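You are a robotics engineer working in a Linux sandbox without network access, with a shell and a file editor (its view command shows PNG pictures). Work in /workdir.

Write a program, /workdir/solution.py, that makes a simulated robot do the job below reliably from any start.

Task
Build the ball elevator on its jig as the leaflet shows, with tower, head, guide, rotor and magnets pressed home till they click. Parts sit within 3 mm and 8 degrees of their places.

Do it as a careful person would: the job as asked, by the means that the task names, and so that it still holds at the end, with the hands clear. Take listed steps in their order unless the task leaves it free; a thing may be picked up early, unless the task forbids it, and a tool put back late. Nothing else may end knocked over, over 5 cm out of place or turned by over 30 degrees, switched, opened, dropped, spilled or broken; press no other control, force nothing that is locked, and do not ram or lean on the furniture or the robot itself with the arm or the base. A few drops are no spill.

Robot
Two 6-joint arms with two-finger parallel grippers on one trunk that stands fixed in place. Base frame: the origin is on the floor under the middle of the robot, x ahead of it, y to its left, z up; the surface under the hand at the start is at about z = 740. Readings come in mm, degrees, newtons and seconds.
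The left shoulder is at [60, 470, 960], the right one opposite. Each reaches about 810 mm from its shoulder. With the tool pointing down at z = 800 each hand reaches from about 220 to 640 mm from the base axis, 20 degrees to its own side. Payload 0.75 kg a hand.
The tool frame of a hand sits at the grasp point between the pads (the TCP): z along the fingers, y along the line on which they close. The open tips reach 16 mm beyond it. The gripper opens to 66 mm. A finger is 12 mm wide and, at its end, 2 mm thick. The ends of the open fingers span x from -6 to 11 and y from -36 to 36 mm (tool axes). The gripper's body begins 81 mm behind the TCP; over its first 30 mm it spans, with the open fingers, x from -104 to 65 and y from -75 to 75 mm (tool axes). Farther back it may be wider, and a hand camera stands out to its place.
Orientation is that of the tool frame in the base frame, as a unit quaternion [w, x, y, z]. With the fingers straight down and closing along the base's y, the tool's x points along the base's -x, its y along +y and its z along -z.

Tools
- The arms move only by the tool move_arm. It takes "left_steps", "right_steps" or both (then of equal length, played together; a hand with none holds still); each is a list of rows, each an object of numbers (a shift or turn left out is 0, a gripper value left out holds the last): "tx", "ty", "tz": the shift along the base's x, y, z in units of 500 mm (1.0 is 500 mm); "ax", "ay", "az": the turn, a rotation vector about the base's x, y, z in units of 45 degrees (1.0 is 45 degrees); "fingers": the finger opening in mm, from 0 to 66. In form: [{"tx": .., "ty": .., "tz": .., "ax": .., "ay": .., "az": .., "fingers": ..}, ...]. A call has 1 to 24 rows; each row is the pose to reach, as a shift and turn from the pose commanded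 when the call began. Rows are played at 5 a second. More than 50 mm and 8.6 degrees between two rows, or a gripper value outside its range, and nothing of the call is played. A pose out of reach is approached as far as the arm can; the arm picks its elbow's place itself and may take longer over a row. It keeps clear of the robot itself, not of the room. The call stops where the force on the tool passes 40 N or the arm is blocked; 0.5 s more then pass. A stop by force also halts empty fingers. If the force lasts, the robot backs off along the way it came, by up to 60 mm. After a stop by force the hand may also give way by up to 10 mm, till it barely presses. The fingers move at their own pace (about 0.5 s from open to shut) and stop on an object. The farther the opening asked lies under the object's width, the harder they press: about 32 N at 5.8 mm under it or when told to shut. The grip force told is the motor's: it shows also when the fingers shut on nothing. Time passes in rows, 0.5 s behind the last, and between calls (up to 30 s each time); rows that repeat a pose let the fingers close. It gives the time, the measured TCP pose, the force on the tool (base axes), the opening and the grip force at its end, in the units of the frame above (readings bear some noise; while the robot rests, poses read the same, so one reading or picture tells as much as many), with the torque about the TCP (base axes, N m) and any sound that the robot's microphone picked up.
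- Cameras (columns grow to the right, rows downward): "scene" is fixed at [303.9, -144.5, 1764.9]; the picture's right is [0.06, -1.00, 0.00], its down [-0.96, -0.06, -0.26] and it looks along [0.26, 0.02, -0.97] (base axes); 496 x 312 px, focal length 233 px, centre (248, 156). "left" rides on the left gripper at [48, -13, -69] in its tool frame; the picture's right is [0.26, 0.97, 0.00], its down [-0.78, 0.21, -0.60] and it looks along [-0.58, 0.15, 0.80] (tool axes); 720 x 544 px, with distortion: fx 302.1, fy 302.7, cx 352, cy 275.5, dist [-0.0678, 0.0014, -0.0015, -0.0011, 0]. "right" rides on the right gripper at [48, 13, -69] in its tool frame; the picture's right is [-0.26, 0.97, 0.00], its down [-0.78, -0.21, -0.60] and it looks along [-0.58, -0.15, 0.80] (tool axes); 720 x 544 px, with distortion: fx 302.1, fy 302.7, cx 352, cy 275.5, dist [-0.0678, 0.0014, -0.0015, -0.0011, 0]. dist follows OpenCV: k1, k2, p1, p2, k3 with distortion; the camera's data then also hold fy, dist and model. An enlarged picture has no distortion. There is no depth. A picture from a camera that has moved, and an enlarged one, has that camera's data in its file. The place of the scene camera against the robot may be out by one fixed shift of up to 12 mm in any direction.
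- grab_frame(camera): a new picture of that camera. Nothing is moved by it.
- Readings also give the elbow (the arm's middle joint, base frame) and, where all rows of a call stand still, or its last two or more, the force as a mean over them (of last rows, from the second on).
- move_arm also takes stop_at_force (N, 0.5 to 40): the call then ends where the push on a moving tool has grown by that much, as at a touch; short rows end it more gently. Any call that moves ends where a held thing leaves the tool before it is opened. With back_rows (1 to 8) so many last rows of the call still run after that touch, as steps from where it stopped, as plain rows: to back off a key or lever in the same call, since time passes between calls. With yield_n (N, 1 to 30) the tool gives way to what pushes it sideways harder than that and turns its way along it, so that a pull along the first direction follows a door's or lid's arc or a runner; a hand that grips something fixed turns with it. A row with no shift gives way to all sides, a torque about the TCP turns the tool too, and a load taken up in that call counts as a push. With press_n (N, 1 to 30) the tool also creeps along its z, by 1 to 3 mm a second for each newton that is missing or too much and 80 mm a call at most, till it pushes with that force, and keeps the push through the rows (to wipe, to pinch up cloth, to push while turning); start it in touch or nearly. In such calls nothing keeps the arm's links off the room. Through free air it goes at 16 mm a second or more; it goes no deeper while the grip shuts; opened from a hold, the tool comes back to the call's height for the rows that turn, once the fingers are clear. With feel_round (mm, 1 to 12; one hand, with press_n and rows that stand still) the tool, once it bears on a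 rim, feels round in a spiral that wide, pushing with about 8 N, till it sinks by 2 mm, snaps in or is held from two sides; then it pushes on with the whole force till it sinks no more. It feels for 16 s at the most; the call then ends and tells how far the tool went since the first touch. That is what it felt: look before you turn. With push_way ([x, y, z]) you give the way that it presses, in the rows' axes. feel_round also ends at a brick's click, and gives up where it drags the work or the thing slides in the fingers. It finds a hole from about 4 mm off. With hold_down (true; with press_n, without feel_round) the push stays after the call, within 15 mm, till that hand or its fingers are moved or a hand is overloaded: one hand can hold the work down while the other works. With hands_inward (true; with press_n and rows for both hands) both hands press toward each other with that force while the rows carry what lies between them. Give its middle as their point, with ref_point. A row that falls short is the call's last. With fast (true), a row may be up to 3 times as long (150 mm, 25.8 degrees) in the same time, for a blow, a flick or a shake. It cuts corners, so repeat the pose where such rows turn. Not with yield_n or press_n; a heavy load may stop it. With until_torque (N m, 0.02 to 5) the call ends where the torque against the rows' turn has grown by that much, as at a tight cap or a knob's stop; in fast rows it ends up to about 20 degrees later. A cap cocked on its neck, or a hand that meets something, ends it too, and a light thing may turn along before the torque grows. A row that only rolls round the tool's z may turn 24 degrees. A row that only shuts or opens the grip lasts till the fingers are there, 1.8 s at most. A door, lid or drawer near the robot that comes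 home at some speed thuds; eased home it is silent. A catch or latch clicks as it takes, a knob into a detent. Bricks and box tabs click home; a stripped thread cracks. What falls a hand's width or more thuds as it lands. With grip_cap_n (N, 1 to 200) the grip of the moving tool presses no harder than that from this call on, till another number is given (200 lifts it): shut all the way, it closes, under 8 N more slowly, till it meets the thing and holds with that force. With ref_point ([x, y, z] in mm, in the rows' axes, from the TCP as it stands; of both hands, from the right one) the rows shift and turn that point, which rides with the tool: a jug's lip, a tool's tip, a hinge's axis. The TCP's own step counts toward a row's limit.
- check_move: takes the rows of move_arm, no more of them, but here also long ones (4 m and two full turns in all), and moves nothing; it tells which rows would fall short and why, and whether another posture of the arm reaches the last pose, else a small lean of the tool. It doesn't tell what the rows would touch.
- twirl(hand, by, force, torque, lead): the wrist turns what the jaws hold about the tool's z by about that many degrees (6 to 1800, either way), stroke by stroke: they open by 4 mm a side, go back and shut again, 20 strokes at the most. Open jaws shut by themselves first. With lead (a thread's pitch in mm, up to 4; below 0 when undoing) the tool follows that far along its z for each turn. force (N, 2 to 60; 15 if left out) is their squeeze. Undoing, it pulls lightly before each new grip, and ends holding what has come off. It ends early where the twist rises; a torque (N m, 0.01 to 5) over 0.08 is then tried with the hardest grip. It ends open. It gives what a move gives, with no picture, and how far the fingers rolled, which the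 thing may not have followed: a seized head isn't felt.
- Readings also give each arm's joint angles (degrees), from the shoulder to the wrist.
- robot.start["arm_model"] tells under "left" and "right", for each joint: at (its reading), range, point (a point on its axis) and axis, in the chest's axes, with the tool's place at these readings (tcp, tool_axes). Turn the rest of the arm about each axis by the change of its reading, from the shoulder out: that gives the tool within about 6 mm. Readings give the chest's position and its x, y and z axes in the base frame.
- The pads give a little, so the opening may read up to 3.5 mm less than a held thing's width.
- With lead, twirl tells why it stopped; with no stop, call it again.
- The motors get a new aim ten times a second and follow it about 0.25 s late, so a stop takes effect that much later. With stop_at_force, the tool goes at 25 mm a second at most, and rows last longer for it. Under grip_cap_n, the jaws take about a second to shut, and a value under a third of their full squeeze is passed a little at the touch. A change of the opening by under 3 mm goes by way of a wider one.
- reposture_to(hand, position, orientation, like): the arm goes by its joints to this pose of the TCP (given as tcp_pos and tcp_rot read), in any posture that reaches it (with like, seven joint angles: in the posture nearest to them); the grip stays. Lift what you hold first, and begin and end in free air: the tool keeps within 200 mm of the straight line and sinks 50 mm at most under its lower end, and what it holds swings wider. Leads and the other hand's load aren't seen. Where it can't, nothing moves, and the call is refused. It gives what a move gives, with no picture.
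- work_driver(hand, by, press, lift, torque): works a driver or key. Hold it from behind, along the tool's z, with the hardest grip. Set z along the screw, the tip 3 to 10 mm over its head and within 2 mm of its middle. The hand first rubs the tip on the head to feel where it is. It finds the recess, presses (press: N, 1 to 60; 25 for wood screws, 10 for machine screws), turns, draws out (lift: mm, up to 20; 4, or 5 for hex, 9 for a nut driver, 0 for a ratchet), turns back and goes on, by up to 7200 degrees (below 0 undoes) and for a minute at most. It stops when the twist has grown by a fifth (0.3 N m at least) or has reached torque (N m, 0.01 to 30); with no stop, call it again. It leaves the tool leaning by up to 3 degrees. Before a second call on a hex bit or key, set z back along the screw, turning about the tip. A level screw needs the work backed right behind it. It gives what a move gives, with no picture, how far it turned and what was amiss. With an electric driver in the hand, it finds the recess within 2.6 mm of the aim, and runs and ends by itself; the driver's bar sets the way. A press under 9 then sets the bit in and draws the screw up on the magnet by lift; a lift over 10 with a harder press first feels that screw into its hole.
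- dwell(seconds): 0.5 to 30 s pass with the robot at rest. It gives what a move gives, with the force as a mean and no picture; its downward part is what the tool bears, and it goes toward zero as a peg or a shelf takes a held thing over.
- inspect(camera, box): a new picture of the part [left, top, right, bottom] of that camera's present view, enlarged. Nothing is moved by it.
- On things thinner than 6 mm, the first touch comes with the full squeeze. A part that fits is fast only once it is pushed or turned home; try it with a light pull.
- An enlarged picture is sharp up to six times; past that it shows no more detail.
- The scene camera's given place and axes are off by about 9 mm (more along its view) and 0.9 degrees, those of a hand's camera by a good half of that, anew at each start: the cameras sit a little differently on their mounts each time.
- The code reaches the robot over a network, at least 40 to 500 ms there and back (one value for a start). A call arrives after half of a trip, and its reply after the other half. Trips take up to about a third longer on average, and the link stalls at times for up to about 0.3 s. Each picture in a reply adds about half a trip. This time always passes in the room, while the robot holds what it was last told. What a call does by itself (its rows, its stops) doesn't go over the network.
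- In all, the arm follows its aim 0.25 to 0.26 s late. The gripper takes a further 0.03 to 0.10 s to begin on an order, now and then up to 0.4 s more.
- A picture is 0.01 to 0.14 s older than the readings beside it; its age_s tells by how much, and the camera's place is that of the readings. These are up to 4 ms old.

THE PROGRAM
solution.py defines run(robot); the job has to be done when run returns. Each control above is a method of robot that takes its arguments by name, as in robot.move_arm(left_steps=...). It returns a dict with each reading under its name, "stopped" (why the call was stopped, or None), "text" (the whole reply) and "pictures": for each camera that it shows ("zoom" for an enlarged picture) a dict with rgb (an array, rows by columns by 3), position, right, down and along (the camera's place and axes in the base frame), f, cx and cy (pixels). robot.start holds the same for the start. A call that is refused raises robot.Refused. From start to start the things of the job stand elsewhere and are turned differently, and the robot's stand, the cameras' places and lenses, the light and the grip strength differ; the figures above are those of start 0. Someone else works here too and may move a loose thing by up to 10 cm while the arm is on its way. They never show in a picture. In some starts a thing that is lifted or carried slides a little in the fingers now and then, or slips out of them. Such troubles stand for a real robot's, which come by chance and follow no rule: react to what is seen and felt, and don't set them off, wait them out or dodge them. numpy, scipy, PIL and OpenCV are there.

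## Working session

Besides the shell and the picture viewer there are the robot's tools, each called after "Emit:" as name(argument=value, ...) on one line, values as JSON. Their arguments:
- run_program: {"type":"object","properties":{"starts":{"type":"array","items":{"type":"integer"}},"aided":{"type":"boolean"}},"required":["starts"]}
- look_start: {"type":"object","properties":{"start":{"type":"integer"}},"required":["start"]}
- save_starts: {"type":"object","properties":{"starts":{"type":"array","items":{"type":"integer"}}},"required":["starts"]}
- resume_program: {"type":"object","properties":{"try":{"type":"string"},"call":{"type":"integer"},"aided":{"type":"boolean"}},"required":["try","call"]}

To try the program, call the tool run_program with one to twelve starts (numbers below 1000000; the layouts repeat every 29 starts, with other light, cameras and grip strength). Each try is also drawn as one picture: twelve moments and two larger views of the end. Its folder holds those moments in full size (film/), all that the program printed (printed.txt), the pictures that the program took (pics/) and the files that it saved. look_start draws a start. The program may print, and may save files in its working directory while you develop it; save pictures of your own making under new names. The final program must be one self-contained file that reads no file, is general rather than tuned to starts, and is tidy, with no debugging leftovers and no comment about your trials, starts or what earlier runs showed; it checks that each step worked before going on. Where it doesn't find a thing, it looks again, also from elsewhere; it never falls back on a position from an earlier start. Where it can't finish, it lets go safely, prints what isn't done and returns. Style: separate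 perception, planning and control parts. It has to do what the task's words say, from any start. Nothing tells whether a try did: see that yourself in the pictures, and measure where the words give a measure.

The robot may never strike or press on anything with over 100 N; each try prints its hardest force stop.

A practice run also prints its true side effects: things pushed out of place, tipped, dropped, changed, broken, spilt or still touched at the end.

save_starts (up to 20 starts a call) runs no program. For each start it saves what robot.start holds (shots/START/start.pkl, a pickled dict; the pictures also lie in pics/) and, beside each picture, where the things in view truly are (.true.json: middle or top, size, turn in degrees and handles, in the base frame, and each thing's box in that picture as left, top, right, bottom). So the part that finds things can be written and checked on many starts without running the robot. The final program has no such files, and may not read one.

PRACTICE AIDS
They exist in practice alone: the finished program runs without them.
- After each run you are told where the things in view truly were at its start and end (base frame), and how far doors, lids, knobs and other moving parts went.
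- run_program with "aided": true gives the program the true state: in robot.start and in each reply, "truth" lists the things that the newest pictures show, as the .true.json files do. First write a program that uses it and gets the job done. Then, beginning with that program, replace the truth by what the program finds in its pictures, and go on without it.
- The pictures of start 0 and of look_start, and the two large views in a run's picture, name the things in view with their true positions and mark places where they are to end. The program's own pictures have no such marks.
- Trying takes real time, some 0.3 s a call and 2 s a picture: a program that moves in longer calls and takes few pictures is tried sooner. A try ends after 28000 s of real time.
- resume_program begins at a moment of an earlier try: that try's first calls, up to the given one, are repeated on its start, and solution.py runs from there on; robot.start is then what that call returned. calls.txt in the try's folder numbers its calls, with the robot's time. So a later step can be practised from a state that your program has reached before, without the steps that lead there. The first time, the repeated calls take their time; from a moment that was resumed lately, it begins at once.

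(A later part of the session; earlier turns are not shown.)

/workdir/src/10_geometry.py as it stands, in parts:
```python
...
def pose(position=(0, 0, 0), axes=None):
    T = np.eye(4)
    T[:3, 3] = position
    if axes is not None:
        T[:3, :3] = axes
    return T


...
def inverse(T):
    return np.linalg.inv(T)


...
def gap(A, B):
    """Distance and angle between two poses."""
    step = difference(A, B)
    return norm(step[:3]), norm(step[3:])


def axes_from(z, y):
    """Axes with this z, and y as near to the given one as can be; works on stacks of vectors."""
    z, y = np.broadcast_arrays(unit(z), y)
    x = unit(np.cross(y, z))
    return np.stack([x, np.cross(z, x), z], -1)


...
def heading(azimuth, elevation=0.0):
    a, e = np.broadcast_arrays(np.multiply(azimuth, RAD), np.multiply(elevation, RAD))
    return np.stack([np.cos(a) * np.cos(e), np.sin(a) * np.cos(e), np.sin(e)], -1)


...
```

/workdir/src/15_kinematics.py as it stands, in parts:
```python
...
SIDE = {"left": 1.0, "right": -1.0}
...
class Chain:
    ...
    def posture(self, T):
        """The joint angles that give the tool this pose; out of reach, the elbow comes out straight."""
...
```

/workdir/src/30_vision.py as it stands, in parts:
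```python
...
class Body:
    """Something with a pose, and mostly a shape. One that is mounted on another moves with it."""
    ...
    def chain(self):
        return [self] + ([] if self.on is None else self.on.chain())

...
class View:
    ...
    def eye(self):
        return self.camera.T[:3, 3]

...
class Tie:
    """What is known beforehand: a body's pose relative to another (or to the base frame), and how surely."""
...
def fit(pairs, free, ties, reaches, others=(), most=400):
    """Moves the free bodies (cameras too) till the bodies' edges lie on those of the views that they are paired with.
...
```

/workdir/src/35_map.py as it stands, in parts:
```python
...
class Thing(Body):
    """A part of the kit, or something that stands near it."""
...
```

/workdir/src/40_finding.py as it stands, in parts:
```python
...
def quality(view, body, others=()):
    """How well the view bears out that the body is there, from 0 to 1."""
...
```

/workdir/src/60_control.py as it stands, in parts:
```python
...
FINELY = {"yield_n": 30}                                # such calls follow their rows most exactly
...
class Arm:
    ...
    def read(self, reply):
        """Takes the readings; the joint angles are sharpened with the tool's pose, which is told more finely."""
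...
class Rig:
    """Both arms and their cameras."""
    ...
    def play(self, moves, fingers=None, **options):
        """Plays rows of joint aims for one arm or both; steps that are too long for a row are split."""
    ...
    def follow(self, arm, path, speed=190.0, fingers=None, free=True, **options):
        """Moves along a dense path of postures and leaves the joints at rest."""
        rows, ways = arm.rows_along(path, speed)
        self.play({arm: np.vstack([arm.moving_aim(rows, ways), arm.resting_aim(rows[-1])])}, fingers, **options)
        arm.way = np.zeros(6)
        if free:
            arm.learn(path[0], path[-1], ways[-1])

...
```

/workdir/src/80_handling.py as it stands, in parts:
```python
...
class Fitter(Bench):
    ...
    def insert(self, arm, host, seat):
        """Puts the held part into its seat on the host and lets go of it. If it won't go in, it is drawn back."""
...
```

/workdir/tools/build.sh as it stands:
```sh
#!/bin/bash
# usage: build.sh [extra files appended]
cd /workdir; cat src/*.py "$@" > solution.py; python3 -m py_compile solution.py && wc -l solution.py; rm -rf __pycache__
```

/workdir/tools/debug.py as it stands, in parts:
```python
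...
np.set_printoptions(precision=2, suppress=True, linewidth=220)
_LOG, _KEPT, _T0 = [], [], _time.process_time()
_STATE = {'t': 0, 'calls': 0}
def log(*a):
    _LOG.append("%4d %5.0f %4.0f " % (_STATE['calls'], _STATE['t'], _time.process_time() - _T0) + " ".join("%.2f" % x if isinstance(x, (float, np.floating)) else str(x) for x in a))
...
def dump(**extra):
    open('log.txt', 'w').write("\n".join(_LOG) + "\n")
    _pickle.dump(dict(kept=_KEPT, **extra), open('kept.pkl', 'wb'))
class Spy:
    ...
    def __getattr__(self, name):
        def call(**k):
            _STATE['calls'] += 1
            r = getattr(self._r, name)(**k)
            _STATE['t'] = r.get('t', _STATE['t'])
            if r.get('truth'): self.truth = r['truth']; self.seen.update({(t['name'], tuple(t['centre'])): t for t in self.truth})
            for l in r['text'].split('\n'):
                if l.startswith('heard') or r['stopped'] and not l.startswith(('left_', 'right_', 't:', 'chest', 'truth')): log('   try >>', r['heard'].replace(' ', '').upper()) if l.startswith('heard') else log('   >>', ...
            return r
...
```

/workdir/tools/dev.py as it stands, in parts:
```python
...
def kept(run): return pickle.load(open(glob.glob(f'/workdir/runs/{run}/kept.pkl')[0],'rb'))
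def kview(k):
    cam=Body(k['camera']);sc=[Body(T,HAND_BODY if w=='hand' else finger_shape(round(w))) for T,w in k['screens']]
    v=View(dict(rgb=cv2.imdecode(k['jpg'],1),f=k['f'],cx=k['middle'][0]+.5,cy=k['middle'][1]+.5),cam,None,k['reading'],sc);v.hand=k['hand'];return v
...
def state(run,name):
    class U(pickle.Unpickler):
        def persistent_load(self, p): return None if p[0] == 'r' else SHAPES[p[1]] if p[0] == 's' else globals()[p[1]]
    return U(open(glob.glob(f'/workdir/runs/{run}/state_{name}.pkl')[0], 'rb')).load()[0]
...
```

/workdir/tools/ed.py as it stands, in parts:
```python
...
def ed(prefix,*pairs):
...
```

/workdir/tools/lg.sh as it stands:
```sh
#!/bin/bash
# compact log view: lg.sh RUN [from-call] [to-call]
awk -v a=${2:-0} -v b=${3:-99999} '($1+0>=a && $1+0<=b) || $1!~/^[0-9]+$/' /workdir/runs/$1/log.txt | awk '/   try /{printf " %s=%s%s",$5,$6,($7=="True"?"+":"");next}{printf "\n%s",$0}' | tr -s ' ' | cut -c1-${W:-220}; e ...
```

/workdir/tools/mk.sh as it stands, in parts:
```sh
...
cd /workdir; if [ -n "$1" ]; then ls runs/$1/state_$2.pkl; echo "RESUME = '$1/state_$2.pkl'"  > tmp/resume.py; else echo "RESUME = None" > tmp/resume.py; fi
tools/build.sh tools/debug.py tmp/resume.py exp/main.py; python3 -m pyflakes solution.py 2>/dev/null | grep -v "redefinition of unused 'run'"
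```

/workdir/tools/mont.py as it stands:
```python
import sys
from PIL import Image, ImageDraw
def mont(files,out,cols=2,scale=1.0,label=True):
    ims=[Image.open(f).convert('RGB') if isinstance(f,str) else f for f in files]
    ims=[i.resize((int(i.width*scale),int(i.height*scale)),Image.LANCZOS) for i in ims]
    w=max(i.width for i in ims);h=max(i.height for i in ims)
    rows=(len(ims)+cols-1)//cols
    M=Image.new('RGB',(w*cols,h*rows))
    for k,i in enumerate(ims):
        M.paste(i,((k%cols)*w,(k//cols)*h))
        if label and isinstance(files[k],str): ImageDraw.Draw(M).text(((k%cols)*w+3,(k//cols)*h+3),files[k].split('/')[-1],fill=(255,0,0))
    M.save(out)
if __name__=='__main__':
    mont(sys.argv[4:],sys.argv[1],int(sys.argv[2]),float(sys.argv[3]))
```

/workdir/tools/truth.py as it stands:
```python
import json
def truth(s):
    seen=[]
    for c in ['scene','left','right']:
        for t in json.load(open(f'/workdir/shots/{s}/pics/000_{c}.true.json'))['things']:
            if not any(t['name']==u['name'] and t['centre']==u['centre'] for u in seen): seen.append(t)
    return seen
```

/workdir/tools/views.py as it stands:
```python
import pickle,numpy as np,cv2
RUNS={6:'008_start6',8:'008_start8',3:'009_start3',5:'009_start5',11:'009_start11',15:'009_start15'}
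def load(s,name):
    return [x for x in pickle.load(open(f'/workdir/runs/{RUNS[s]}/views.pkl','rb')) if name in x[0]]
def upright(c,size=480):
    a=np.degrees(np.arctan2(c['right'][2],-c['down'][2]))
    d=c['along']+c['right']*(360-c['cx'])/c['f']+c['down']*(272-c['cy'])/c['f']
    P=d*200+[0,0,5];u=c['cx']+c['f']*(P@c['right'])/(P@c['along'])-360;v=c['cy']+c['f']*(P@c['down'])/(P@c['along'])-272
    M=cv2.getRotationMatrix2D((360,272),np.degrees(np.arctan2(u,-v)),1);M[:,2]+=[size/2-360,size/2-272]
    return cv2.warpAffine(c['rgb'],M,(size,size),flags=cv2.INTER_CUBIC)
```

```bash
cd /workdir && sed -n '/^def best_pose/,$p' src/40_finding.py; cat tools/dev.py | cut -c1-200; cat tools/ed.py
```

```text
def best_pose(views, thing, things):
    """The pose that suits all these views best, out of the present one and those that each view suggests."""
    others = [other for other in things if other is not thing]
    near = [other for other in others if other.kind in PARTS and norm(other.centre - thing.centre) < 150]
    results, middle = [], thing.shape.centre

    def best():
        return max(results, key=first)

    def attempt(T, reaches=(3.5, 2.5, 1.6, 1, 0.7)):
        if not results or not same_pose(thing.kind, T, best()[1], 2, 7):
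            trial = Thing(thing.kind, T)
            results.append((fit_jointly(views, trial, near, reaches), trial.T))

    attempt(thing.T)
    for unusual, view in itertools.product((False, True), views):
        if len(results) > 1 and best()[0] > (0.75 if unusual else 0.88):
            break
        for _, guess in guesses(view, thing.kind, thing.centre, others, 10, unusual)[:3]:
            attempt(guess.T)
        for axis in np.eye(3):
            attempt(best()[1] @ turn_about(middle, axis * 180))
    if best()[0] < 0.75:
        for angle, azimuth in itertools.product((15, 32), range(0, 360, 60)):
            attempt(turn_about(thing.centre, heading(azimuth) * angle) @ best()[1], (5, 3.5, 2.5, 1.6, 1, 0.7))
    log("   poses", thing.kind, np.array(sorted([r[0] for r in results])[::-1][:5]))
    return best()


def at_rest(kind, T, things):
    """The pose made to lie exactly on the table or tray, if it nearly does, and the spreads of its height and tilt."""
    shape = SHAPES[kind]
    centre = apply(T, shape.centre)
    ups = np.vstack([T[:3, :3].T, -T[:3, :3].T])
    if kind == "magnet":
        ups = np.vstack([ups[[2, 5]], unit(Z - T[:3, 2] * T[2, 2] + 1e-9 * X)])
    up = ups[ups[:, 2].argmax()]
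    flat = angle_between(up, Z) < (8 if kind == "magnet" else 2.5) and kind != "guide"
    if flat:
        T = turn_about(centre, turn_between(up, Z)) @ T
    corners = apply(T, shape.corners)
    lowest = corners[corners[:, 2].argmin()]
    rise = level_at(centre if flat else lowest, things) - lowest[2]
    if rise < -6:
        return T, 5.0, 20.0
    return shift(z=rise) @ T, 0.2 if flat else 1.5, 0.15 if flat else 20.0


def seat_ties(parts, slack=1.0):
    return [Tie(part, np.multiply(JOINS[part.kind].play, slack), part.on, part.seat) for part in parts]


def camera_tie(view, point):
    """What is known of the pose of a camera that looks at this point."""
    return Tie(view.camera, (1.5, 0.3), axes=inverse(view.camera.T) @ pose(point))


def fit_elevator(views, built):
    """Fits the parts on the jig to these views; gives how well each is borne out, or 1 where it can't be seen."""
    cameras, pairs = [view.camera for view in views], list(itertools.product(views, built))
    ties = [camera_tie(view, built[0].centre) for view in views]
    fit(pairs, cameras, ties, (4, 3, 2), built, 120)
    traces, _ = fit(pairs, cameras + built[1:], ties + seat_ties(built[1:], (2, 2, 6, 2, 2, 2)), (3, 2, 1.2, 0.7, 0.5), built, 120)
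    plain = [trace for trace in traces if len(trace) > max(8, 0.2 * trace.whole)]
    return {part: max((trace.support() for trace in plain if trace.body is part), default=1.0) for part in built}


def hold_tie(part, tool, slack=1.0):
    """What the pads allow a held part: to slide between them, and to turn about the line on which they close."""
    twist = 4.0 if part.kind == "rotor" else 0.5 if part.kind == "magnet" else 1.5
    spreads = np.array([2 * slack, 0.3, 2 * slack, twist, 5 * slack, twist])
    return Tie(part, spreads, to=tool, axes=inverse(part.T) @ tool.T @ pose(PAD))


def find_in_hand(view, kind, in_hand, others):
    """A held part's quality and its pose in the tool frame, from a view by that hand's camera."""
    tool, trials = Body(inverse(view.limb.mount), on=view.camera), []
    for x, z, angle in [(0, 0, 0)] + list(itertools.product((0, -4, 4), (0, 5), (0, -12, 12, -26, 26)))[1:]:
        part = Thing(kind, shift(x, 0, z) @ turn_about(PAD, Y * angle) @ in_hand, tool)
        fit([(view, part)], [part], [hold_tie(part, tool)], (2.5, 1.6, 1, 0.6), others, 150)
        trials.append((quality(view, part, others) - 0.02 * (len(trials) > 0), part.local))
        if len(trials) in (1, 5) and max(trials, key=first)[0] > 0.75:
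            break
    return max(trials, key=first)
import sys,glob,pickle,time,os
sys.path.insert(0,'/workdir/tools')
for f in sorted(glob.glob('/workdir/src/*.py')): exec(compile(open(f).read(),f,'exec'))
from mont import mont,Image
from views import load,upright
from truth import truth
np.set_printoptions(precision=2,suppress=True,linewidth=200)
def campose(c):
    u,_,v=np.linalg.svd(np.stack([c['right'],c['down'],c['along']],1));return pose(c['position'],u@v)
def draw(view,bodies,others=(),zoom=1,crop=True,size=None):
    img=cv2.resize(view.rgb,None,fx=zoom,fy=zoom,interpolation=cv2.INTER_CUBIC);allp=[]
    for b in bodies:
        t=Trace(view,b,others,2000)
        if len(t)<8: continue
        t.search(4);_,bel=t.misses(max(2,.45*t.scale));allp.append(t.pixels)
        for p,w in zip(t.pixels,bel): cv2.circle(img,tuple(np.rint(((p+.5)*zoom-.5)*16).astype(int)),18,(255,0,255) if w>.2 else (255,0,0),-1,cv2.LINE_AA,4)
    if crop and allp:
        p=np.vstack(allp);c=(p.min(0)+p.max(0))/2*zoom;r=((p.max(0)-p.min(0)).max()/2+25)*zoom
        im=Image.fromarray(img).crop((int(c[0]-r),int(c[1]-r),int(c[0]+r),int(c[1]+r)))
        return im.resize((size,size),Image.LANCZOS) if size else im
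    im=Image.fromarray(img)
    return im.resize((size,int(size*im.height/im.width)),Image.LANCZOS) if size else im

def toolpose(r,h): q=list(r[h+'_tcp_rot']);return pose(r[h+'_tcp_pos'],Rotation.from_quat(q[1:]+q[:1]).as_matrix())
def undist(c):
    K=np.array([[c['f'],0,c['cx']-.5],[0,c['fy'],c['cy']-.5],[0,0,1]]);K2=K.copy();K2[1,1]=c['f']
    return {**c,'rgb':cv2.undistort(c['rgb'],K,np.array(c['dist']),None,K2)}
def plot(series,w=800,h=150,lim=None,label=''):
    im=np.full((h,w,3),255,np.uint8);lo,hi=lim or (min(np.min(s) for s in series),max(np.max(s) for s in series))
    for g in np.arange(np.ceil(lo),hi,1): im[int((hi-g)/(hi-lo)*(h-1))]=200 if g else 120
    for s,c in zip(series,[(255,0,0),(0,0,255),(0,150,0),(0,0,0),(200,120,0),(200,0,200)]):
        cv2.polylines(im,[np.int32(np.c_[np.linspace(0,w-1,len(s)),(hi-np.asarray(s))/(hi-lo)*(h-1)])],False,c,1,cv2.LINE_AA)
    cv2.putText(im,label,(3,12),0,.45,(0,0,0));im[-1]=0;im[:,-1]=0;return Image.fromarray(im)
def log(*a): print(*["%.2f"%x if isinstance(x,(float,np.floating)) else x for x in a])
def keep(*a,**k): pass
def kept(run): return pickle.load(open(glob.glob(f'/workdir/runs/{run}/kept.pkl')[0],'rb'))
def kview(k):
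    cam=Body(k['camera']);sc=[Body(T,HAND_BODY if w=='hand' else finger_shape(round(w))) for T,w in k['screens']]
    v=View(dict(rgb=cv2.imdecode(k['jpg'],1),f=k['f'],cx=k['middle'][0]+.5,cy=k['middle'][1]+.5),cam,None,k['reading'],sc);v.hand=k['hand'];return v
def kbodies(k): return [Thing(n,T) for n,T in k['bodies']]
NAMES={'elevator jig':'jig','elevator foot':'foot','motor cover':'cover','gear motor':'motor','elevator tower':'tower','chute head':'head','curved ball guide':'guide','three-armed rotor':'rotor','rod 
def mytruth(D):
    tj=[t for t in D['truth'] if 'jig' in t['name']][0];J=D['jig'];W=pose([*J[:2,3],740],axes_from(Z,J[:3,1]))@inverse(pose([*tj['centre'][:2],740])@turn(Z*tj['yaw']))
    return [(NAMES[t['name']],apply(W,t['centre']),t['yaw']+turn_of(W)[2],t['tilt']) for t in D['truth'] if t['name'] in NAMES]
def start_of(s): return pickle.load(open(f'/workdir/shots/{s}/start.pkl','rb'))
def layout(s):
    out=[]
    for t in truth(s):
        k=NAMES.get(t['name'])
        if k in('jig','white tray','dark tray'): out.append(Thing(k,shift(*t['centre'][:2],740)@turn(Z*t['yaw'])))
    return sorted(out,key=lambda t:t.kind!='jig')+[Thing('leaflet',shift(max(754,out[0].T[0,3]+210),-60,740))]
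def state(run,name):
    class U(pickle.Unpickler):
        def persistent_load(self, p): return None if p[0] == 'r' else SHAPES[p[1]] if p[0] == 's' else globals()[p[1]]
    return U(open(glob.glob(f'/workdir/runs/{run}/state_{name}.pkl')[0], 'rb')).load()[0]
def get(b,kind,i=0): return [t for t in b.things if t.kind==kind][i]
import glob
def ed(prefix,*pairs):
    p=glob.glob(f'/workdir/src/{prefix}_*.py')[0] if prefix[0].isdigit() else '/workdir/'+prefix
    s=open(p).read()
    for a,b in zip(pairs[::2],pairs[1::2]):
        if isinstance(a,tuple):
            i=s.index(a[0]);j=s.index(a[1],i+1) if a[1] else len(s);s=s[:i]+b+s[j:]
        else:
            assert s.count(a)==1,(p,s.count(a),a[:80]);s=s.replace(a,b)
    open(p,'w').write(s)
```

```bash
cd /workdir && export OMP_NUM_THREADS=1 && cat > tmp/h1.py <<'E'
exec(open('/workdir/tools/dev.py').read())
for run in ('035_start5','035_start2'):
    D=kept(run);j=state(run,sorted(int(f.split('_')[-1][:-4]) for f in glob.glob(f'runs/{run}/state_*'))[3])
    ks=[k for k in D['kept'] if k['tag']=='hold' and k['call']<900]
    prev=None
    for k in ks:
        v=kview(k);limb=[l for l in j.limbs if l.hand==k['hand']][0];kind,T=k['bodies'][0]
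        tool=Body(inverse(limb.mount),on=v.camera);ih=inverse(tool.T)@T
        if prev is None or prev[0]!=kind or k['call'] in(793,): prev=(kind,ih);print();print(kind,k['call'],end=': ')
        p=Thing(kind,prev[1],tool);q0=quality(v,p,[])
        fit([(v,p)],[p],[Tie(p,(.05,.15),to=tool)],(1,.6),[],150)
        print('%d/%d/%d(%.1f)'%(100*q0,100*quality(v,p,[]),100*quality(v,Thing(kind,T),[]),gap(prev[1],ih)[0]),end=' ')
    del D
E
python3 tmp/h1.py; grep -n "def quality" -A14 src/40_finding.py
```

```text
foot 179: 92/92/92(0.0) 42/90/93(0.6) 48/91/92(0.5) 47/93/94(0.5) 64/94/93(0.4) 
tower 265: 79/79/79(0.0) 0/1/83(54.0) 2/2/75(54.0) 4/4/81(54.0) 4/4/64(54.0) 
cover 391: 90/90/90(0.0) 43/76/93(1.5) 44/79/93(1.5) 44/82/93(1.5) 44/78/93(1.5) 15/11/29(2.2) 
motor 463: 84/84/84(0.0) 89/90/90(0.2) 87/89/91(0.1) 81/83/81(0.2) 86/87/89(0.1) 83/85/87(0.1) 
head 532: 86/87/86(0.0) 88/91/92(0.3) 87/89/90(0.4) 87/88/90(0.6) 
guide 584: 92/92/92(0.0) 76/77/77(0.2) 1/1/92(34.4) 1/1/87(34.4) 1/1/85(34.4) 1/1/47(34.4) 
rotor 659: 89/89/89(0.0) 85/90/95(0.5) 83/90/94(0.6) 69/77/92(0.4) 
magnet 728: 85/85/85(0.0) 90/86/88(0.2) 85/84/86(0.2) 88/87/86(1.0) 
magnet 793: 96/96/96(0.0) 93/92/87(5.4) 91/92/88(6.7) 67/68/40(2.7) 50/59/77(4.7) 46/52/84(1.0) 11/11/86(9.3) 6/6/60(10.6) 
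foot 357: 94/94/94(0.0) 91/91/91(0.1) 88/89/89(0.1) 50/51/92(0.4) 53/55/91(0.4) 
tower 414: 87/87/87(0.0) 85/86/85(0.1) 84/85/86(0.1) 74/76/76(0.2) 
cover 463: 97/97/97(0.0) 97/97/97(0.1) 1/1/95(59.2) 1/1/96(59.4) 2/2/96(59.5) 1/1/32(59.4) 
motor 540: 84/84/84(0.0) 87/88/88(0.2) 86/87/87(0.2) 85/85/85(0.1) 87/87/86(0.1) 87/87/86(0.1) 86/87/86(0.2) 83/84/83(0.1) 85/87/86(0.1) 85/86/86(0.1) 86/86/86(0.1) 86/87/86(0.1) 85/85/85(0.1) 86/87/87(0.0) 86/86/86(0.0) 87/86/86(0.0) 38/49/86(0.6) 40/46/86(0.5) 39/47/85(0.5) 43/54/86(0.6) 41/47/86(0.5) 40/49/86(0.5) 40/45/88(0.7) 
head 796: 86/86/86(0.0) 75/76/75(0.1) 80/81/81(0.2) 10/10/33(20.1) 12/12/25(16.6) 12/12/28(15.0) 222:def quality(view, body, others=()):
223-    """How well the view bears out that the body is there, from 0 to 1."""
224-    trace = Trace(view, body, others, 200)
225-    if len(trace) < max(8, 0.3 * trace.whole):
226-        return 0.0
227-    trace.search(4)
228-    score = (trace.support() + trace.support(True)) / 2
229-    inside = view.cover(body.pieces)
230-    green = view.tint("green") > 0.45
231-    if body.shape.colour == "green":
232-        near = view.cover(body.pieces, min(12, 3 * trace.scale))
233-        near &= ~view.cover([piece for other in view.screens + list(others) for piece in other.pieces
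234-                             if other is not body and other.shape.radius < 70 or other in view.screens])
235-        return score * ((inside & green & near).sum() / max(1, ((inside | green) & near).sum())) ** 2
236-    return score * (1 - max(0.0, green[inside].mean() - 0.2))
```

```bash
cd /workdir && for r in 035_start5 035_start2; do W=2000 tools/lg.sh $r 0 780 | grep -E " e=|FED" | sed -E 's/^.*line up ([0-9.]+) (\[[^]]*\]) (\[[^]]*\])( [a-z]+[0-9]=[0-9]+)*/  \2/' | grep -v -B1 "FED motor" | cut -c1-260 | awk 'NR<=26' ; done
```

```text
  [ 0.6 -0.3 0.5] t=3.20 t=3.30 t=1.80 t=1.90 t=2.90 t=4.60 t=1.30 t=2.10 t=1.80 t=1.60 e=[-0.2,-0.1,-2.1] 0N=0.0/0.8 0N=0.0/0.6 2N=0.2/0.5 4N=-0.1/0.7
 248 437 45 FED foot [ 0.62 0.27 0.32 -0.05 0.26 -0. ] 0
  [ 0. -0.2 0. ] t=3.10 t=1.30 t=1.10 t=1.40 t=1.70 t=1.30 t=1.30 t=2.00 t=2.30 t=1.90 e=[0.0,0.3,-1.0] e=[-0.3,-0.1,-2.5] 0N=3.6/1.5 0N=3.3/1.5 2N=0.7/0.8 1N=0.5/1.0 >>=SNAP 3N=-0.2/0.5 3N=-0.2/0.5 5N=-0.3/0.6
 370 631 67 FED tower [ 0.08 0. 0. 0.04 -0.11 0.12] 1
  [ 0.5 -0.8 -0.2] t=4.50 t=2.40 t=0.50 e=[0.1,-0.1,-0.4] e=[0.5,0.1,-0.5] e=[1.0,0.2,-0.5] 0N=19.4/1.4 2N=19.3/2.5 4N=19.1/2.6
 416 688 69 FED cover [ 3.24 1.8 19.92 0.04 -0.99 0.07] 1
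  [0.2 0.1 0.1] t=2.90 t=1.20 t=1.00 t=4.20 t=4.20 t=2.90 t=1.60 t=1.60 t=3.40 t=1.30 e=[-0.1,-0.2,-0.6] e=[0.0,-0.1,-0.8] e=[0.3,0.1,-0.9] 0N=18.8/0.5 2N=18.5/1.9 4N=12.5/0.1 3N=4.9/1.4 2N=-0.9/1.4 1N=-0.5/0.3 3N=-0.6/0.7 4N=-0.8/0.9
 447 714 70 FED cover [ 0.05 0.16 0.01 -0.08 -2.16 -0.15] 1
  [ 0.5 0.2 -0.3] t=2.70 t=1.40 t=2.10 t=0.70 e=[-0.1,0.6,0.9] e=[-0.2,0.6,0.4] e=[-0.8,0.7,0.0] 0N=7.9/1.2 2N=7.7/1.4 4N=7.7/1.3
 488 760 72 FED motor [-0.59 0.81 7.81 0.62 1.24 -0.39] 1
  [0.1 0.5 0.2] t=2.60 t=2.30 t=1.90 t=1.00 e=[0.4,-0.7,-1.0] e=[0.5,-0.6,-1.5] 0N=2.7/1.8 0N=1.8/0.7 0N=1.7/0.7 2N=1.1/1.6 2N=1.1/1.6 4N=1.0/1.6
 510 777 73 FED motor [ 0.01 -0.31 0.91 -0.1 0.7 -0.15] 1
  [ 1.8 0. -0.1] t=2.80 t=1.40 t=1.10 t=1.40 t=1.50 t=2.30 t=1.00 e=[-0.1,0.5,0.2] e=[-0.1,0.6,-0.0] e=[0.1,0.7,-0.4] 0N=4.4/1.8 0N=3.9/2.5 0N=3.6/2.7 2N=3.4/2.5 4N=2.3/1.2 4N=2.1/1.0 7N=1.3/0.4 >>=SNAP 7N=0.9/0.3 9N=0.3/0.8
 567 849 75 FED head [0.75 0.28 0.22 0.75 0.43 0. ] 2
  [-0. -0.7 0.9] t=1.10 t=0.50 e=[0.2,0.3,-1.4] 0N=6.6/0.8 2N=4.6/0.6 1N=1.0/0.2 0N=0.5/0.2 0N=0.4/0.6 >>=SNAP 2N=-0.6/0.7 2N=-0.5/0.7 4N=-0.7/0.6
 639 951 81 FED guide [-0.25 -0.2 -0.07 -0.31 -0.42 0.76] 3
  [-0.2 0.3 0.2] t=3.60 t=1.20 t=1.30 t=1.40 t=1.60 t=1.80 t=2.00 t=3.20 t=1.90 t=1.80 e=[-0.7,1.7,0.8] e=[0.7,1.6,-0.4] e=[0.7,1.4,-0.7] 0N=6.1/1.1/0.0 0N=4.5/0.7/0.0 0N=2.9/0.4/0.0 0N=2.3/0.4/0.0 0N=1.3/0.3/0.1 >>=SNAP 0N=0.1/0.5/0.1 0N=0.0/0.5/0.2 2N=0.1/0.
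 707 1042 85 FED rotor [ 0.56 -0.11 -0.15 -1.22 -0.54 -0.04] 4
  [ 0.2 -0.3 0. ] t=3.30 t=3.10 t=3.30 t=3.90 t=1.40 t=1.30 t=1.40 t=4.60 t=2.60 t=3.80 e=[1.0,1.7,-0.3] e=[1.7,2.0,-1.9] 0N=2.7/0.4/0.2 0N=1.4/1.0/0.3 0N=0.7/1.1/0.3 0N=0.4/1.2/0.3 >>=SNAP 2N=-0.7/0.7/0.3 2N=-0.9/0.6/0.4 4N=-1.7/1.2/0.4
 771 1130 93 FED magnet [ 0.55 -0.14 0.04 0.75 -3.54 1.54] 5
  [-0.9 -0.2 -0.1] t=2.60 t=2.90 t=2.10 t=1.20 t=1.00 t=1.00 t=0.80 e=[1.2,-0.5,0.0] e=[1.4,-0.6,-0.1] e=[1.8,-0.6,-0.0] 0N=5.0/1.9 2N=4.8/1.9 4N=4.6/1.8
 386 684 60 FED foot [ 2.43 -0.32 3.25 -0.07 -2.8 -0.27] 0 0N=0.7/0.9 0N=0.3/1.0 2N=0.4/0.7 4N=0.4/0.5 5N=0.4/0.6
 396 693 61 FED foot [ 0.32 -0.31 0.34 0.18 0.39 -0.18] 0
  [-0.6 1.4 0.2] t=2.80 t=3.30 t=2.40 t=1.50 t=1.00 t=1.40 t=0.90 e=[-1.0,0.5,-1.6] 0N=4.8/0.9 0N=2.4/1.0 0N=0.9/0.8 0N=0.7/0.5 >>=SNAP 2N=0.0/0.5 2N=-0.0/0.4 4N=-0.1/0.2
 444 758 63 FED tower [-0.35 -0.06 0.07 0.15 0.02 -0.14] 1
  [-0.8 1.4 0.3] t=2.80 t=2.50 t=0.50 e=[0.7,-1.5,1.2] e=[0.6,-1.4,0.1] e=[0.7,-1.6,0.1] 0N=16.3/0.6 0N=12.3/1.0 0N=8.8/1.0 0N=6.5/0.4 0N=4.0/0.5 0N=1.3/0.5 0N=0.8/0.5 2N=0.6/1.0 4N=0.5/1.4
 522 872 67 FED cover [ 0.11 -0.08 -0.01 -0.06 -0.07 -0.06] 1
  [-0.4 0.4 0. ] t=3.80 t=1.80 t=2.20 t=0.70 e=[-0.5,-0.8,-0.4] e=[-0.4,-0.9,-0.4] e=[-0.3,-1.2,-0.5] 0N=7.7/1.7 2N=7.6/1.7 4N=7.7/1.6
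 566 936 69 FED motor [ 0.26 -1.62 7.82 -0.56 -0.5 -0.01] 1
  [-0.8 0.3 0. ] t=2.20 t=2.30 t=0.70 e=[-0.4,-0.4,-0.2] e=[-0.3,-0.5,-0.2] e=[-0.2,-0.8,-0.3] 0N=7.7/0.6 2N=7.7/0.6 4N=7.6/0.7
 585 954 70 FED motor [ 0.25 -1.46 7.94 -0.08 -0.3 -0.08] 1
  [-0.6 0.5 0. ] t=1.00 t=0.60 e=[-0.1,-0.3,-0.3] e=[0.1,-0.5,-0.3] e=[-0.1,-0.4,-0.3] 0N=7.7/0.7 2N=7.7/0.7 4N=7.5/0.7
 603 970 71 FED motor [ 0.27 -1.38 8.35 -0.08 -0.4 0.17] 1
  [-0.8 0.5 0. ] t=1.80 t=0.80 e=[-0.5,0.3,-0.3] e=[-0.3,-0.0,-0.3] e=[-0.2,-0.2,-0.3] 0N=7.6/0.9 2N=7.6/0.9 4N=7.5/0.6
 621 987 72 FED motor [ 0.22 -0.97 8.15 0.22 -0.15 0.11] 1
  [-0.5 0.4 0.3] t=0.80 e=[-0.1,-0.0,0.0] e=[-0.1,-0.2,0.0] e=[-0.1,-0.4,-0.0] 0N=7.9/0.4 2N=7.9/0.4 4N=7.8/0.3
 638 1002 73 FED motor [ 0.24 -0.72 7.96 0.27 -0.14 0.2 ] 1
  [-0.5 0.4 0.2] t=1.80 t=1.50 t=2.20 t=3.30 t=1.70 t=1.40 t=1.40 t=0.90 e=[0.3,-0.9,-0.0] e=[0.4,-1.0,0.0] e=[0.3,-1.0,-0.1] 0N=7.7/1.4 2N=7.7/1.4 4N=7.7/1.4
 662 1025 75 FED motor [ 0.21 -2.15 7.91 -1.61 -0.7 -0.56] 1
  [-0.7 0.4 0.1] t=3.20 t=2.20 t=2.90 t=2.90 t=2.90 t=1.00 t=0.90 e=[0.3,-0.2,-0.1] e=[0.3,-0.3,-0.2] e=[0.2,-0.4,-0.3] 0N=7.9/1.0 2N=7.9/0.8 4N=7.7/0.5
 685 1047 76 FED motor [ 0.3 -0.64 7.82 0.03 -0.02 0.28] 1
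  [-0. -0.7 0. ] t=2.50 t=1.70 t=1.10 t=0.70 e=[-0.1,-0.2,0.0] e=[0.1,-0.6,-0.4] e=[-0.0,-0.4,-0.3] 0N=7.5/0.8 2N=7.4/1.0 4N=7.4/0.7
 730 1119 79 FED motor [ 0.3 -0.73 7.84 -0.89 -0.32 0.02] 1
  [-0.3 -0.7 0.3] t=2.60 t=1.80 t=1.50 t=0.30 e=[-0.1,-1.0,-0.1] e=[0.0,-1.0,-0.1] e=[0.1,-1.0,-0.0] 0N=7.9/1.0 2N=7.9/1.2 4N=7.9/1.3
 750 1138 81 FED motor [ 0.38 -1.59 8.12 -0.1 -0.31 0.23] 1
  [-0.5 0.2 0.2] t=3.60 t=2.10 t=1.60 t=3.00 t=1.90 t=1.50 t=1.80 t=1.10 t=1.20 t=1.40 e=[0.5,0.3,-0.5] e=[-0.6,-0.3,-2.4] 0N=3.6/0.6 0N=1.2/0.3 0N=-0.0/0.4 0N=-0.2/0.2 2N=-0.3/0.1 4N=-0.2/0.1
```

```bash
cd /workdir && cat src/55_grasps.py
```

```text
# ======================================================================================================
# Planning: how to hold the parts
# ======================================================================================================

# Where the pads meet a part: the point between them, the line along which they close, the width, and a cost.
PINCHES = {
    "jig": [((0, 42.2 * side, 14), Y, 25.5, 0) for side in (1, -1)] + [((60.3 * side, 0, 14), X, 29.5, 2) for side in (1, -1)],
    "foot": [((5, 0, 10), Y, 58, 0), ((38.4, 0, 10.5), X, 13.2, 2), ((4, 20, 7), Z, 14, 5), ((4, -20, 7), Z, 14, 5)],
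    "tower": [((0, 0, 36), Y, 42, 0), ((0, 0, 50), Y, 42, 0.3), ((0, 15, 36), X, 29, 1.5), ((0, -15, 36), X, 29, 1.5)],
    "cover": [((4.7, 0, 28.7), Y, 25.9, 0), ((4.7, 0, 28.7), X, 9.4, 0), ((2, 0, 17), Z, 34, 5)],
    "motor": [((5, 0, 4), Y, 16, 0), ((4, 0, 1), Y, 16, 0.2), ((21, 0, 0), Y, 20, 3), ((19, 0, 0), Z, 16, 3),
              ((11.5, 0, 0), X, 43.6, 6)],
    "head": [((-3, 4, 51.5), Y, 40.15, 0), ((-3.2, 8, 50.5), X, 36.5, 0.8), ((0, 0, 6), Y, 42, 3)],
    "guide": [((-1, -0.8, 7), Y, 13.3, 0), ((-20, -5.5, 6.6), Z, 13.2, 2), ((-24.2, -13.3, 6.6), Z, 13.2, 2.5),
              ((-24.6, -14.5, 6.6), heading(-24), 8.4, 4), ((-10.6, -10.5, 6.6), heading(38), 52.5, 7)],
    "rotor": [((0, 0, 17), heading(angle), 15.7, 0) for angle in (0, 30)] + [((24, 0, 4.8), Y, 9.7, 4)],
    "magnet": [((0, 0, 12), Y, 10, 0), ((0, 0, 13.2), Y, 10, 0.7), ((0, 0, 7.5), Z, 15, 4)],
}
ONLY_TO_CARRY = 3   # a pinch that costs so much isn't used to put the part in
STAND_OFF = 45.0
Grasps = namedtuple("Grasps", "tools widths costs")   # the tool poses are in the part's frame


@lru_cache(maxsize=None)
def same_ways(kind):
    """The turns of a part that make no difference to the elevator."""
    if kind == "magnet":
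        return np.array([twin @ turn(Z * angle) for twin in twins(kind) for angle in range(0, 360, 15)])
    return np.array(twins(kind)[:1 if kind == "motor" else None])


@lru_cache(maxsize=None)
def grasps(kind):
    """The ways to hold a part."""
    found = []
    for point, line, width, cost in PINCHES[kind]:
        balls = hand_balls(None, width + 1.5)
        balls = np.vstack([balls - (0, 0, back, 0) for back in (0, 8, 16, 30)])
        for angle, side in itertools.product(range(0, 360, 10), (1, -1)[:1 if kind == "magnet" else 2]):
            tool = pose(point, axes_from(X if line[2] else -Z, side * line)) @ turn(Y * angle) @ pose(-PAD)
            if (SHAPES[kind].distance(apply(tool, balls[:, :3])) > balls[:, 3]).all():
                found.append((tool, width, cost))
    return Grasps(*(np.array(column) for column in zip(*found)))


def reach_costs(limb, tools, out):
    """What it costs the joints to come to each tool pose along its z, and to leave it this way; and the postures."""
    stations = np.stack([tools, tools @ shift(z=-12), tools @ shift(z=-STAND_OFF), pose(out * 12) @ tools,
                         pose(out * 35) @ tools], -3)
    postures = limb.posture(stations)
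    room = limb.room(postures).min(-1)
    smooth = np.ptp(postures, axis=-2).max(-1) < 40
    return np.where(smooth & (room > 0), 6 / (np.abs(room) + 4), np.inf), postures


def hold_costs(limb, kind, holds, T, out, space=None):
    """For each grasp of a part at pose T its cost, and the turn of the part that suits it best.

    Without a space, only the level on which the part lies is kept clear of.
    """
    tools, widths = T @ same_ways(kind)[:, None] @ holds.tools, holds.widths
    costs = np.full(tools.shape[:2], np.inf)
    for width in np.unique(widths):
        balls = hand_balls(limb, min(width + 6, WIDE_OPEN))
        level = TABLE if space else apply(T, SHAPES[kind].corners)[:, 2].min()
        height = (tools[..., 2, :3] @ balls[:, :3].T - 1.3 * balls[:, 3]).min(-1) + tools[..., 2, 3] - level
        chosen = (height > 1) & (widths == width)
        reach, postures = reach_costs(limb, tools[chosen], out)
        clearance, good = np.minimum(height[chosen], 8), np.isfinite(reach)
        if space and good.any():
            clearance[good] = space.clearance(limb, postures[good].reshape(-1, 6), balls, 8).reshape(good.sum(), -1).min(1)
        costs[chosen] = reach + np.where(clearance > 0.2, 3 / (np.abs(clearance) + 0.7), np.inf)
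    costs += 0.5 * (1 + tools[..., 2, 2]) + 0.5 * (1 + tools[..., :3, 2] @ out)
    return costs.min(0), same_ways(kind)[costs.argmin(0)]


def widest_opening(limb, tool, width, space):
    """The opening with which to come to a grasp, or leave it."""
    postures = limb.posture(np.array([tool @ shift(z=-back) for back in (0, 6, 14, 30)]))
    openings = np.minimum(width + np.array([18, 13, 9, 6]), WIDE_OPEN)
    clearances = np.array([space.clearance(limb, postures, hand_balls(limb, opening), 3).min() for opening in openings])
    return openings[np.argmax(clearances > clearances.max() - 0.3)]


@lru_cache(maxsize=None)
def steady_rests(kind):
    """The ways of lying in which a part can be set down, each with a cost."""
    if kind == "magnet":
        return list(zip(rests(kind), (0, 5)))
    found = []
    for rest in rests(kind)[:1 if kind == "motor" else None]:
        corners, middle = apply(rest, SHAPES[kind].corners), apply(rest, SHAPES[kind].middle)
        sides = ConvexHull(corners[corners[:, 2] < 0.3, :2]).equations
        tipping = np.arctan2(-(sides[:, :2] @ middle[:2] + sides[:, 2]).max(), middle[2]) / RAD
        if tipping > 7:
            found.append((rest, 20 / tipping))
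    return sorted(found, key=lambda item: item[1] - item[0][2, 2])[:6]


def free_spots(things, radius, wishes):
    """For each wished place the nearest one where a part of this size has room on the table or a tray."""
    table = next(thing for thing in things if thing.kind == "table")
    spots = np.array([(x, y, 0.0) for x in range(240, 600, 15) for y in range(-420, 421, 15)])
    spots = spots[apply(inverse(table.T), spots)[:, 0] > radius - 375]
    spots[:, 2] = [level_at(spot, things) for spot in spots]
    room = np.full(len(spots), 60.0)
    for thing in things:
        for T, half in BULK[thing.kind]["tray" in thing.kind:]:
            room = np.minimum(room, box_distance(spots + 5 * Z, thing.T @ T, half) - radius - 15 * (thing.kind in PINCHES))
    penalty = np.where(room > 4, 1500 / (np.abs(room) + 5), np.inf)
    return np.unique([spots[np.argmin(norm(spots[:, :2] - wish, axis=1) + penalty)] for wish in wishes], axis=0)


class Route:
    """The cheapest way for a part to its seat: in one hold, or set down and taken anew once or twice.

    Without a seat, the part is only put aside.
    """

    DETOUR = 6.0
    WISHES = [(280, 0), (430, 0), (370, 220), (370, -220)]

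    def __init__(self, limbs, part, seat, things, fees=(0, 0), reserved=()):
        """The fees are for putting the part in with each limb; it isn't set down where the reserved things are to go."""
        self.limbs, self.kind, self.seat, self.holds = limbs, part.kind, seat, grasps(part.kind)
        others = [thing for thing in things if thing is not part]
        self.space, self.things, self.stops = Space(others), others + list(reserved), None
        self.at_seat, self.seat_fees = np.zeros((2, len(self.holds.costs))), fees
        if seat is not None:
            self.at_seat = np.array([self.seat_costs(limb, self.holds)[0] + fee for limb, fee in zip(limbs, fees)])
            self.at_seat += np.where(self.holds.costs < ONLY_TO_CARRY, self.holds.costs / 2, np.inf)

    def seat_costs(self, limb, holds):
        return hold_costs(limb, self.kind, holds, self.seat, self.seat[:3, 2], self.space)

    def lying_costs(self, T, space):
        return np.array([hold_costs(limb, self.kind, self.holds, T, Z, space)[0] for limb in self.limbs]) + self.holds.costs / 2

    def lay_out_stops(self):
        shape = SHAPES[self.kind]
        period = {"rotor": 120, "magnet": 180}.get(self.kind, 360)
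        self.stops, self.fees = zip(*[(pose(spot) @ turn(Z * yaw) @ rest, self.DETOUR + fee)
                                      for spot in free_spots(self.things, 0.85 * shape.radius, self.WISHES)
                                      for rest, fee in steady_rests(self.kind)
                                      for yaw in range(0, 30 if self.kind == "magnet" and not fee else period, 30)])
        self.at_stops, self.checked = np.array([self.lying_costs(T, None) for T in self.stops]), set()

    def best_stop(self, arrival):
        """The cost and index of the best stop, by a function that gives the cost of getting the part to each."""
        if self.stops is None:
            self.lay_out_stops()
        while True:
            onward = (self.at_stops + self.at_seat).min((1, 2)) + self.fees
            by_another = (self.at_stops + onward[:, None, None]).min(0)
            totals = arrival() + np.minimum(onward, (self.at_stops + by_another).min((1, 2)) + self.fees)
            best = totals.argmin()
            if best in self.checked:
                return totals[best], best
            self.at_stops[best] = self.lying_costs(self.stops[best], self.space)
            self.checked.add(best)

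    def first_hold(self, T, shunned):
        """Which limb takes the part at pose T, by which grasp, and with which turn of the part; or None."""
        taking = self.lying_costs(T, self.space) + shunned
        totals = taking + (np.inf if self.seat is None else self.at_seat)
        if totals.min() > taking.min() + self.at_seat.min() + self.DETOUR + 1:
            cost, stop = self.best_stop(lambda: (self.at_stops + taking).min((1, 2)))
            if cost < totals.min():
                totals = self.at_stops[stop] + taking
        if np.isinf(totals.min()):
            return None
        side, index = np.unravel_index(totals.argmin(), totals.shape)
        log("   route", self.kind, totals.min(), taking[side, index], self.at_seat[side, index], "best", taking.min(1), self.at_seat.min(1))
        return side, index, hold_costs(self.limbs[side], self.kind, self.holds, T, Z, self.space)[1][index]

    def goal(self, limb, in_hand, width, may_fit):
        """The pose to which to bring the part as it is held, and whether that is its seat."""
        hold = Grasps(inverse(in_hand)[None], np.array([width]), np.zeros(1))
        if may_fit and self.seat is not None:
            (direct,), (twist,) = self.seat_costs(limb, hold)
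            if direct + self.seat_fees[self.limbs.index(limb)] < self.at_seat.min() + self.DETOUR + 2:
                return self.seat @ twist, True
        if self.stops is None:
            self.lay_out_stops()
        arrivals = [hold_costs(limb, self.kind, hold, T, Z, self.space) for T in self.stops]
        cost, stop = self.best_stop(lambda: np.concatenate([costs for costs, _ in arrivals]))
        if np.isinf(cost):
            raise Setback("nowhere to take the %s as it is held" % self.kind)
        return self.stops[stop] @ arrivals[stop][1][0], False


def rake_stroke(limbs, part, things, length=55):
    """A stroke with the fingertips that draws a part to a handier place: the limb, the opening and the tool poses."""
    space, own = Space([thing for thing in things if thing is not part]), Space([part])
    skin, middle = apply(part.T, part.shape.skin), apply(part.T, part.shape.middle)
    options = []
    for side, azimuth, lean, roll in itertools.product((0, 1), range(0, 360, 30), (0, 25, 40, 52), (1, -1)):
        limb, way = limbs[side], heading(azimuth)
        opening = 0.35 * np.ptp(skin @ np.cross(Z, way))
        balls = hand_balls(limb, opening)
        tool = pose(np.r_[middle[:2], skin[:, 2].min() + 4 + lean / 15], axes_from(heading(azimuth + 180, lean - 90), roll * np.cross(Z, way)))
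        starts = np.array([pose(-way * back) @ tool @ pose(-PAD) for back in range(110, 0, -3)])
        start = starts[max(0, np.argmax(own.gaps(placed(balls, starts), 2).min(1) < 1) - 3)]
        tools = np.array([pose(way * along + Z * up) @ start for along, up in
                          ((-8, 45), (0, 0), (length / 2, 0), (length + 8, 0), (length - 4, 6), (length - 12, 45))])
        postures = limb.posture(tools)
        if limb.room(postures).min() > 0 and space.clearance(limb, postures, balls, 2).min() > 1:
            rooms = [space.gaps(np.pad(skin + way * along + Z, ((0, 0), (0, 1))), 25, False).min() for along in range(11, length + 1, 11)]
            reach = min(norm((middle + way * length - each.shoulder)[:2]) for each in limbs)
            options.append((abs(reach - 450) / 25 - rooms[-1] / 10 + 5 * np.sum(np.less(rooms, 0)) + lean / 60, side, opening, tools))
    if not options:
        raise Setback("the %s can't be reached" % part.kind)
    return min(options, key=first)[1:]
```

```bash
cd /workdir && sed -n '735,738p' runs/035_start5/calls.txt | cut -c1-700; ls runs/035_start5 | head -5; ls exp tmp | tr '\n' ' '; ls runs | tr '\n' ' '; du -sh runs; df -h . | tail -1; cat src/15_kinematics.py
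```

```text
735 1099.7 s move_arm
736 1099.8 s inspect
737 1100.0 s inspect
738 1102.3 s move_arm
calls.txt
film
film.png
kept.pkl
log.txt
exp: c1.py c10.py c2.py c3.py c4.py c5.py c6.py c7.py c8.py c9.py e1.py e2.py e3.py e4.py e5.py e6.py e7.py e8.py kin.py lib0.py main.py view.py  tmp: a.png b.png cal2.pkl cal3.pkl e.py fingerposes.pkl furn0.pkl furn1.pkl furn2.pkl furn3.pkl furn4.pkl furn5.pkl furn6.pkl furn7.pkl furn8.pkl furn9.pkl h1.py m_cover.png m_dark.png m_foot.png m_guide.png m_head.png m_jig.png m_magnet.png m_motor.png m_rotor.png m_tower.png m_white.png o1.txt poses_cover.pkl poses_dark.pkl poses_foot.pkl poses_guide.pkl poses_head.pkl poses_jig.pkl poses_magnet.pkl poses_motor.pkl poses_rotor.pkl poses_tower.pkl poses_white.pkl ps.txt resume.py seats.py site.py t.py t2.py v.py 002_start0 003_start0 004_start0 005_start0 007_start0 008_start3 008_start5 008_start6 008_start8 009_start11 009_start15 009_start3 009_start5 010_start0 010_start1 010_start2 011_start0 012_start0 013_start0 014_start0 015_start0 016_start1 016_start2 016_start3 016_start4 016_start5 016_start6 016_start7 016_start8 016_start9 017_start11 017_start6 018_start2 018_start5 019_start14 020_start14 021_start14 022_start14 023_start14 024_start14 024_start2 025_start16 025_start2 025_start5 026_start16 026_start2 026_start5 027_start16 028_start16 029_start16 030_start16 031_start16 032_start16 033_start16 034_start16 035_start2 035_start5 2.8G	runs
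/dev/vda        252G  4.3G   77G   6% /

# ======================================================================================================
# The arms' kinematics (six joints; all functions work on stacks of postures)
# ======================================================================================================

HANDS = ("left", "right")
SIDE = {"left": 1.0, "right": -1.0}
UPPER_ARM, UPPER_BEND, FOREARM, WRIST_TO_TCP = 305.85, 11.227, 300.0, 199.75
JOINT_LOW = np.array([-40, -60, 36, -168, 12, -168.0])
JOINT_HIGH = np.array([95, 69.5, 150, 168, 116, 168.0])


def other_hand(hand):
    return HANDS[1 - HANDS.index(hand)]


def spin(axis, angles):
    """Rotation matrices about one of the three axes."""
    c, s = np.cos(angles * RAD), np.sin(angles * RAD)
    i, j = (axis + 1) % 3, (axis + 2) % 3
    R = np.zeros(np.shape(angles) + (3, 3))
    R[..., axis, axis], R[..., i, i], R[..., j, j], R[..., i, j], R[..., j, i] = 1, c, c, -s, s
    return R


class Chain:
    """The links of one arm."""

    TOOL = np.array([[0, 0, 1.0], [0, 1, 0], [-1, 0, 0]])

    def __init__(self, hand, shoulder):
        self.shoulder, self.stand = np.asarray(shoulder, float), np.eye(3)
        self.signs = np.where([1, 0, 0, 1, 0, 1], -SIDE[hand], 1)

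    def links(self, q):
        """The tool's pose, and each joint's place and axis."""
        q = np.moveaxis(np.asarray(q, float) * self.signs, -1, 0)
        waist = self.stand @ spin(2, q[0])
        elbow = self.shoulder + UPPER_ARM * (waist @ spin(1, q[1] + UPPER_BEND))[..., 2]
        forearm = waist @ spin(1, q[1] + q[2] - 90) @ spin(0, q[3])
        wrist = elbow + FOREARM * forearm[..., 0]
        hand = forearm @ spin(1, q[4]) @ spin(0, q[5])
        shoulder = np.broadcast_to(self.shoulder, elbow.shape)
        places = np.stack([shoulder, shoulder, elbow, wrist, wrist, wrist], -2)
        axes = np.stack([waist[..., 2], waist[..., 1], waist[..., 1], forearm[..., 0], forearm[..., 1], hand[..., 0]], -2)
        return poses(wrist + WRIST_TO_TCP * hand[..., 0], hand @ self.TOOL), places, axes * self.signs[:, None]

    def tool(self, q):
        return self.links(q)[0]

    def rates(self, q):
        """The tool's step, in its own axes, for one degree of each joint."""
        T, places, axes = self.links(q)
        return np.hstack([np.cross(axes, T[:3, 3] - places) @ T[:3, :3] * RAD, axes @ T[:3, :3]]).T

    def posture(self, T):
        """The joint angles that give the tool this pose; out of reach, the elbow comes out straight."""
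        wrist = (T[..., :3, 3] - WRIST_TO_TCP * T[..., :3, 2] - self.shoulder) @ self.stand
        span = norm(wrist, axis=-1)
        lean = np.arctan2(np.hypot(wrist[..., 0], wrist[..., 1]), wrist[..., 2]) / RAD
        rise, drop = (np.arccos(np.clip((a * a + span * span - b * b) / (2 * a * span), -1, 1)) / RAD
                      for a, b in ((UPPER_ARM, FOREARM), (FOREARM, UPPER_ARM)))
        waist, shoulder = np.arctan2(wrist[..., 1], wrist[..., 0]) / RAD, lean - rise - UPPER_BEND
        M = np.swapaxes(self.stand @ spin(2, waist) @ spin(1, lean + drop - 90), -1, -2) @ T[..., :3, :3] @ self.TOOL.T
        roll, twist = np.arctan2(M[..., 1, 0], -M[..., 2, 0]), np.arctan2(M[..., 0, 1], M[..., 0, 2])
        bend = np.arccos(np.clip(M[..., 0, 0], -1, 1))
        return np.stack([waist, shoulder, lean + drop - shoulder, roll / RAD, bend / RAD, twist / RAD], -1) * self.signs

    def loads(self, q):
        """About the torque (N m) that the arm's own weight puts on each joint."""
        T, places, axes = self.links(q)
        shoulder, elbow, wrist = places[..., 1, :], places[..., 2, :], places[..., 3, :]
        masses = [(0.8, 0.3 * shoulder + 0.7 * elbow, 2), (0.75, 0.4 * elbow + 0.6 * wrist, 3),
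                  (1.0, T[..., :3, :] @ [-18, 0, -115, 1], 6)]
        return sum(mass * 9.81e-3 * np.cross(at[..., None, :] - places, axes)[..., 2] * (np.arange(6) < joints)
                   for mass, at, joints in masses)
```

```bash
cd /workdir && python3 - <<'E'
import sys; sys.path.insert(0,'tools')
from ed import ed
ed('tools/debug.py',"_LOG, _KEPT, _T0 = [], [], _time.process_time()","_LOG, _KEPT, _MOVES, _T0 = [], [], [], _time.process_time()",
"_pickle.dump(dict(kept=_KEPT, **extra), open('kept.pkl', 'wb'))","_pickle.dump(dict(kept=_KEPT, **extra), open('kept.pkl', 'wb')); _pickle.dump(_MOVES, open('moves.pkl', 'wb'))",
"            if r.get('truth')","            if name in ('move_arm', 'dwell'): _MOVES.append((_STATE['calls'], _STATE.get('tag'), k, {a: b for a, b in r.items() if a not in ('pictures', 'text', 'truth')}))\n            if r.get('truth')")
E
cat > exp/f1.py <<'E'
def run(robot):
    robot = Spy(robot); rig = Rig(robot); arms = list(rig.arms.values())
    def step(tag, ds, rows=2, **opt):
        _STATE['tag'] = tag
        rig.play({a: [a.aim + 0.85 * d] + [a.aim + d] * (rows - 1) for a, d in zip(arms, ds)}, **opt)
    try:
        for name, way, z in (('down', -Z, 900), ('level', None, 930)):
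            for a in arms:
                w = -Z if way is not None else heading(-SIDE[a.hand] * 10, -10)
                T = pose((400 if way is not None else 520, SIDE[a.hand] * 170, z), axes_from(w, Y))
                q = a.limb.posture(T); log(q)
                _STATE['tag'] = 'go'; rig.follow(a, np.linspace(a.q, q, 20))
            for j in range(6):
                e = np.eye(6)[j]
                step((name, j, 'pre'), [e * (2.6 if j == 1 else 1.2)] * 2, **FINELY)
                for i in range(9): step((name, j, i), [e * 0.06] * 2, **FINELY)
            for i in range(5): step((name, 'zero', i), [np.zeros(6)] * 2, **FINELY)
            for lab, v in (('z', -Z), ('x', X)):
                ds = [a.limb.posture(pose(v) @ a.tool) - a.q for a in arms]
                step((name, lab, 'pre'), [np.sign(d) * (np.abs(d) > .01) * [.5, 2.6, 1, .6, .5, .5] + d * 3 for d in ds], **FINELY)
                for i in range(10): step((name, lab, i), [d * 0.4 for d in ds], **FINELY)
                for i in range(3): _STATE['tag'] = (name, lab, 'dwell'); robot.dwell(seconds=1)
    except Exception: print(_tb.format_exc()[-600:])
    dump(chains={a.hand: a.chain.shoulder for a in arms})
E
tools/build.sh tools/debug.py exp/f1.py
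```

```text
2949 solution.py
```

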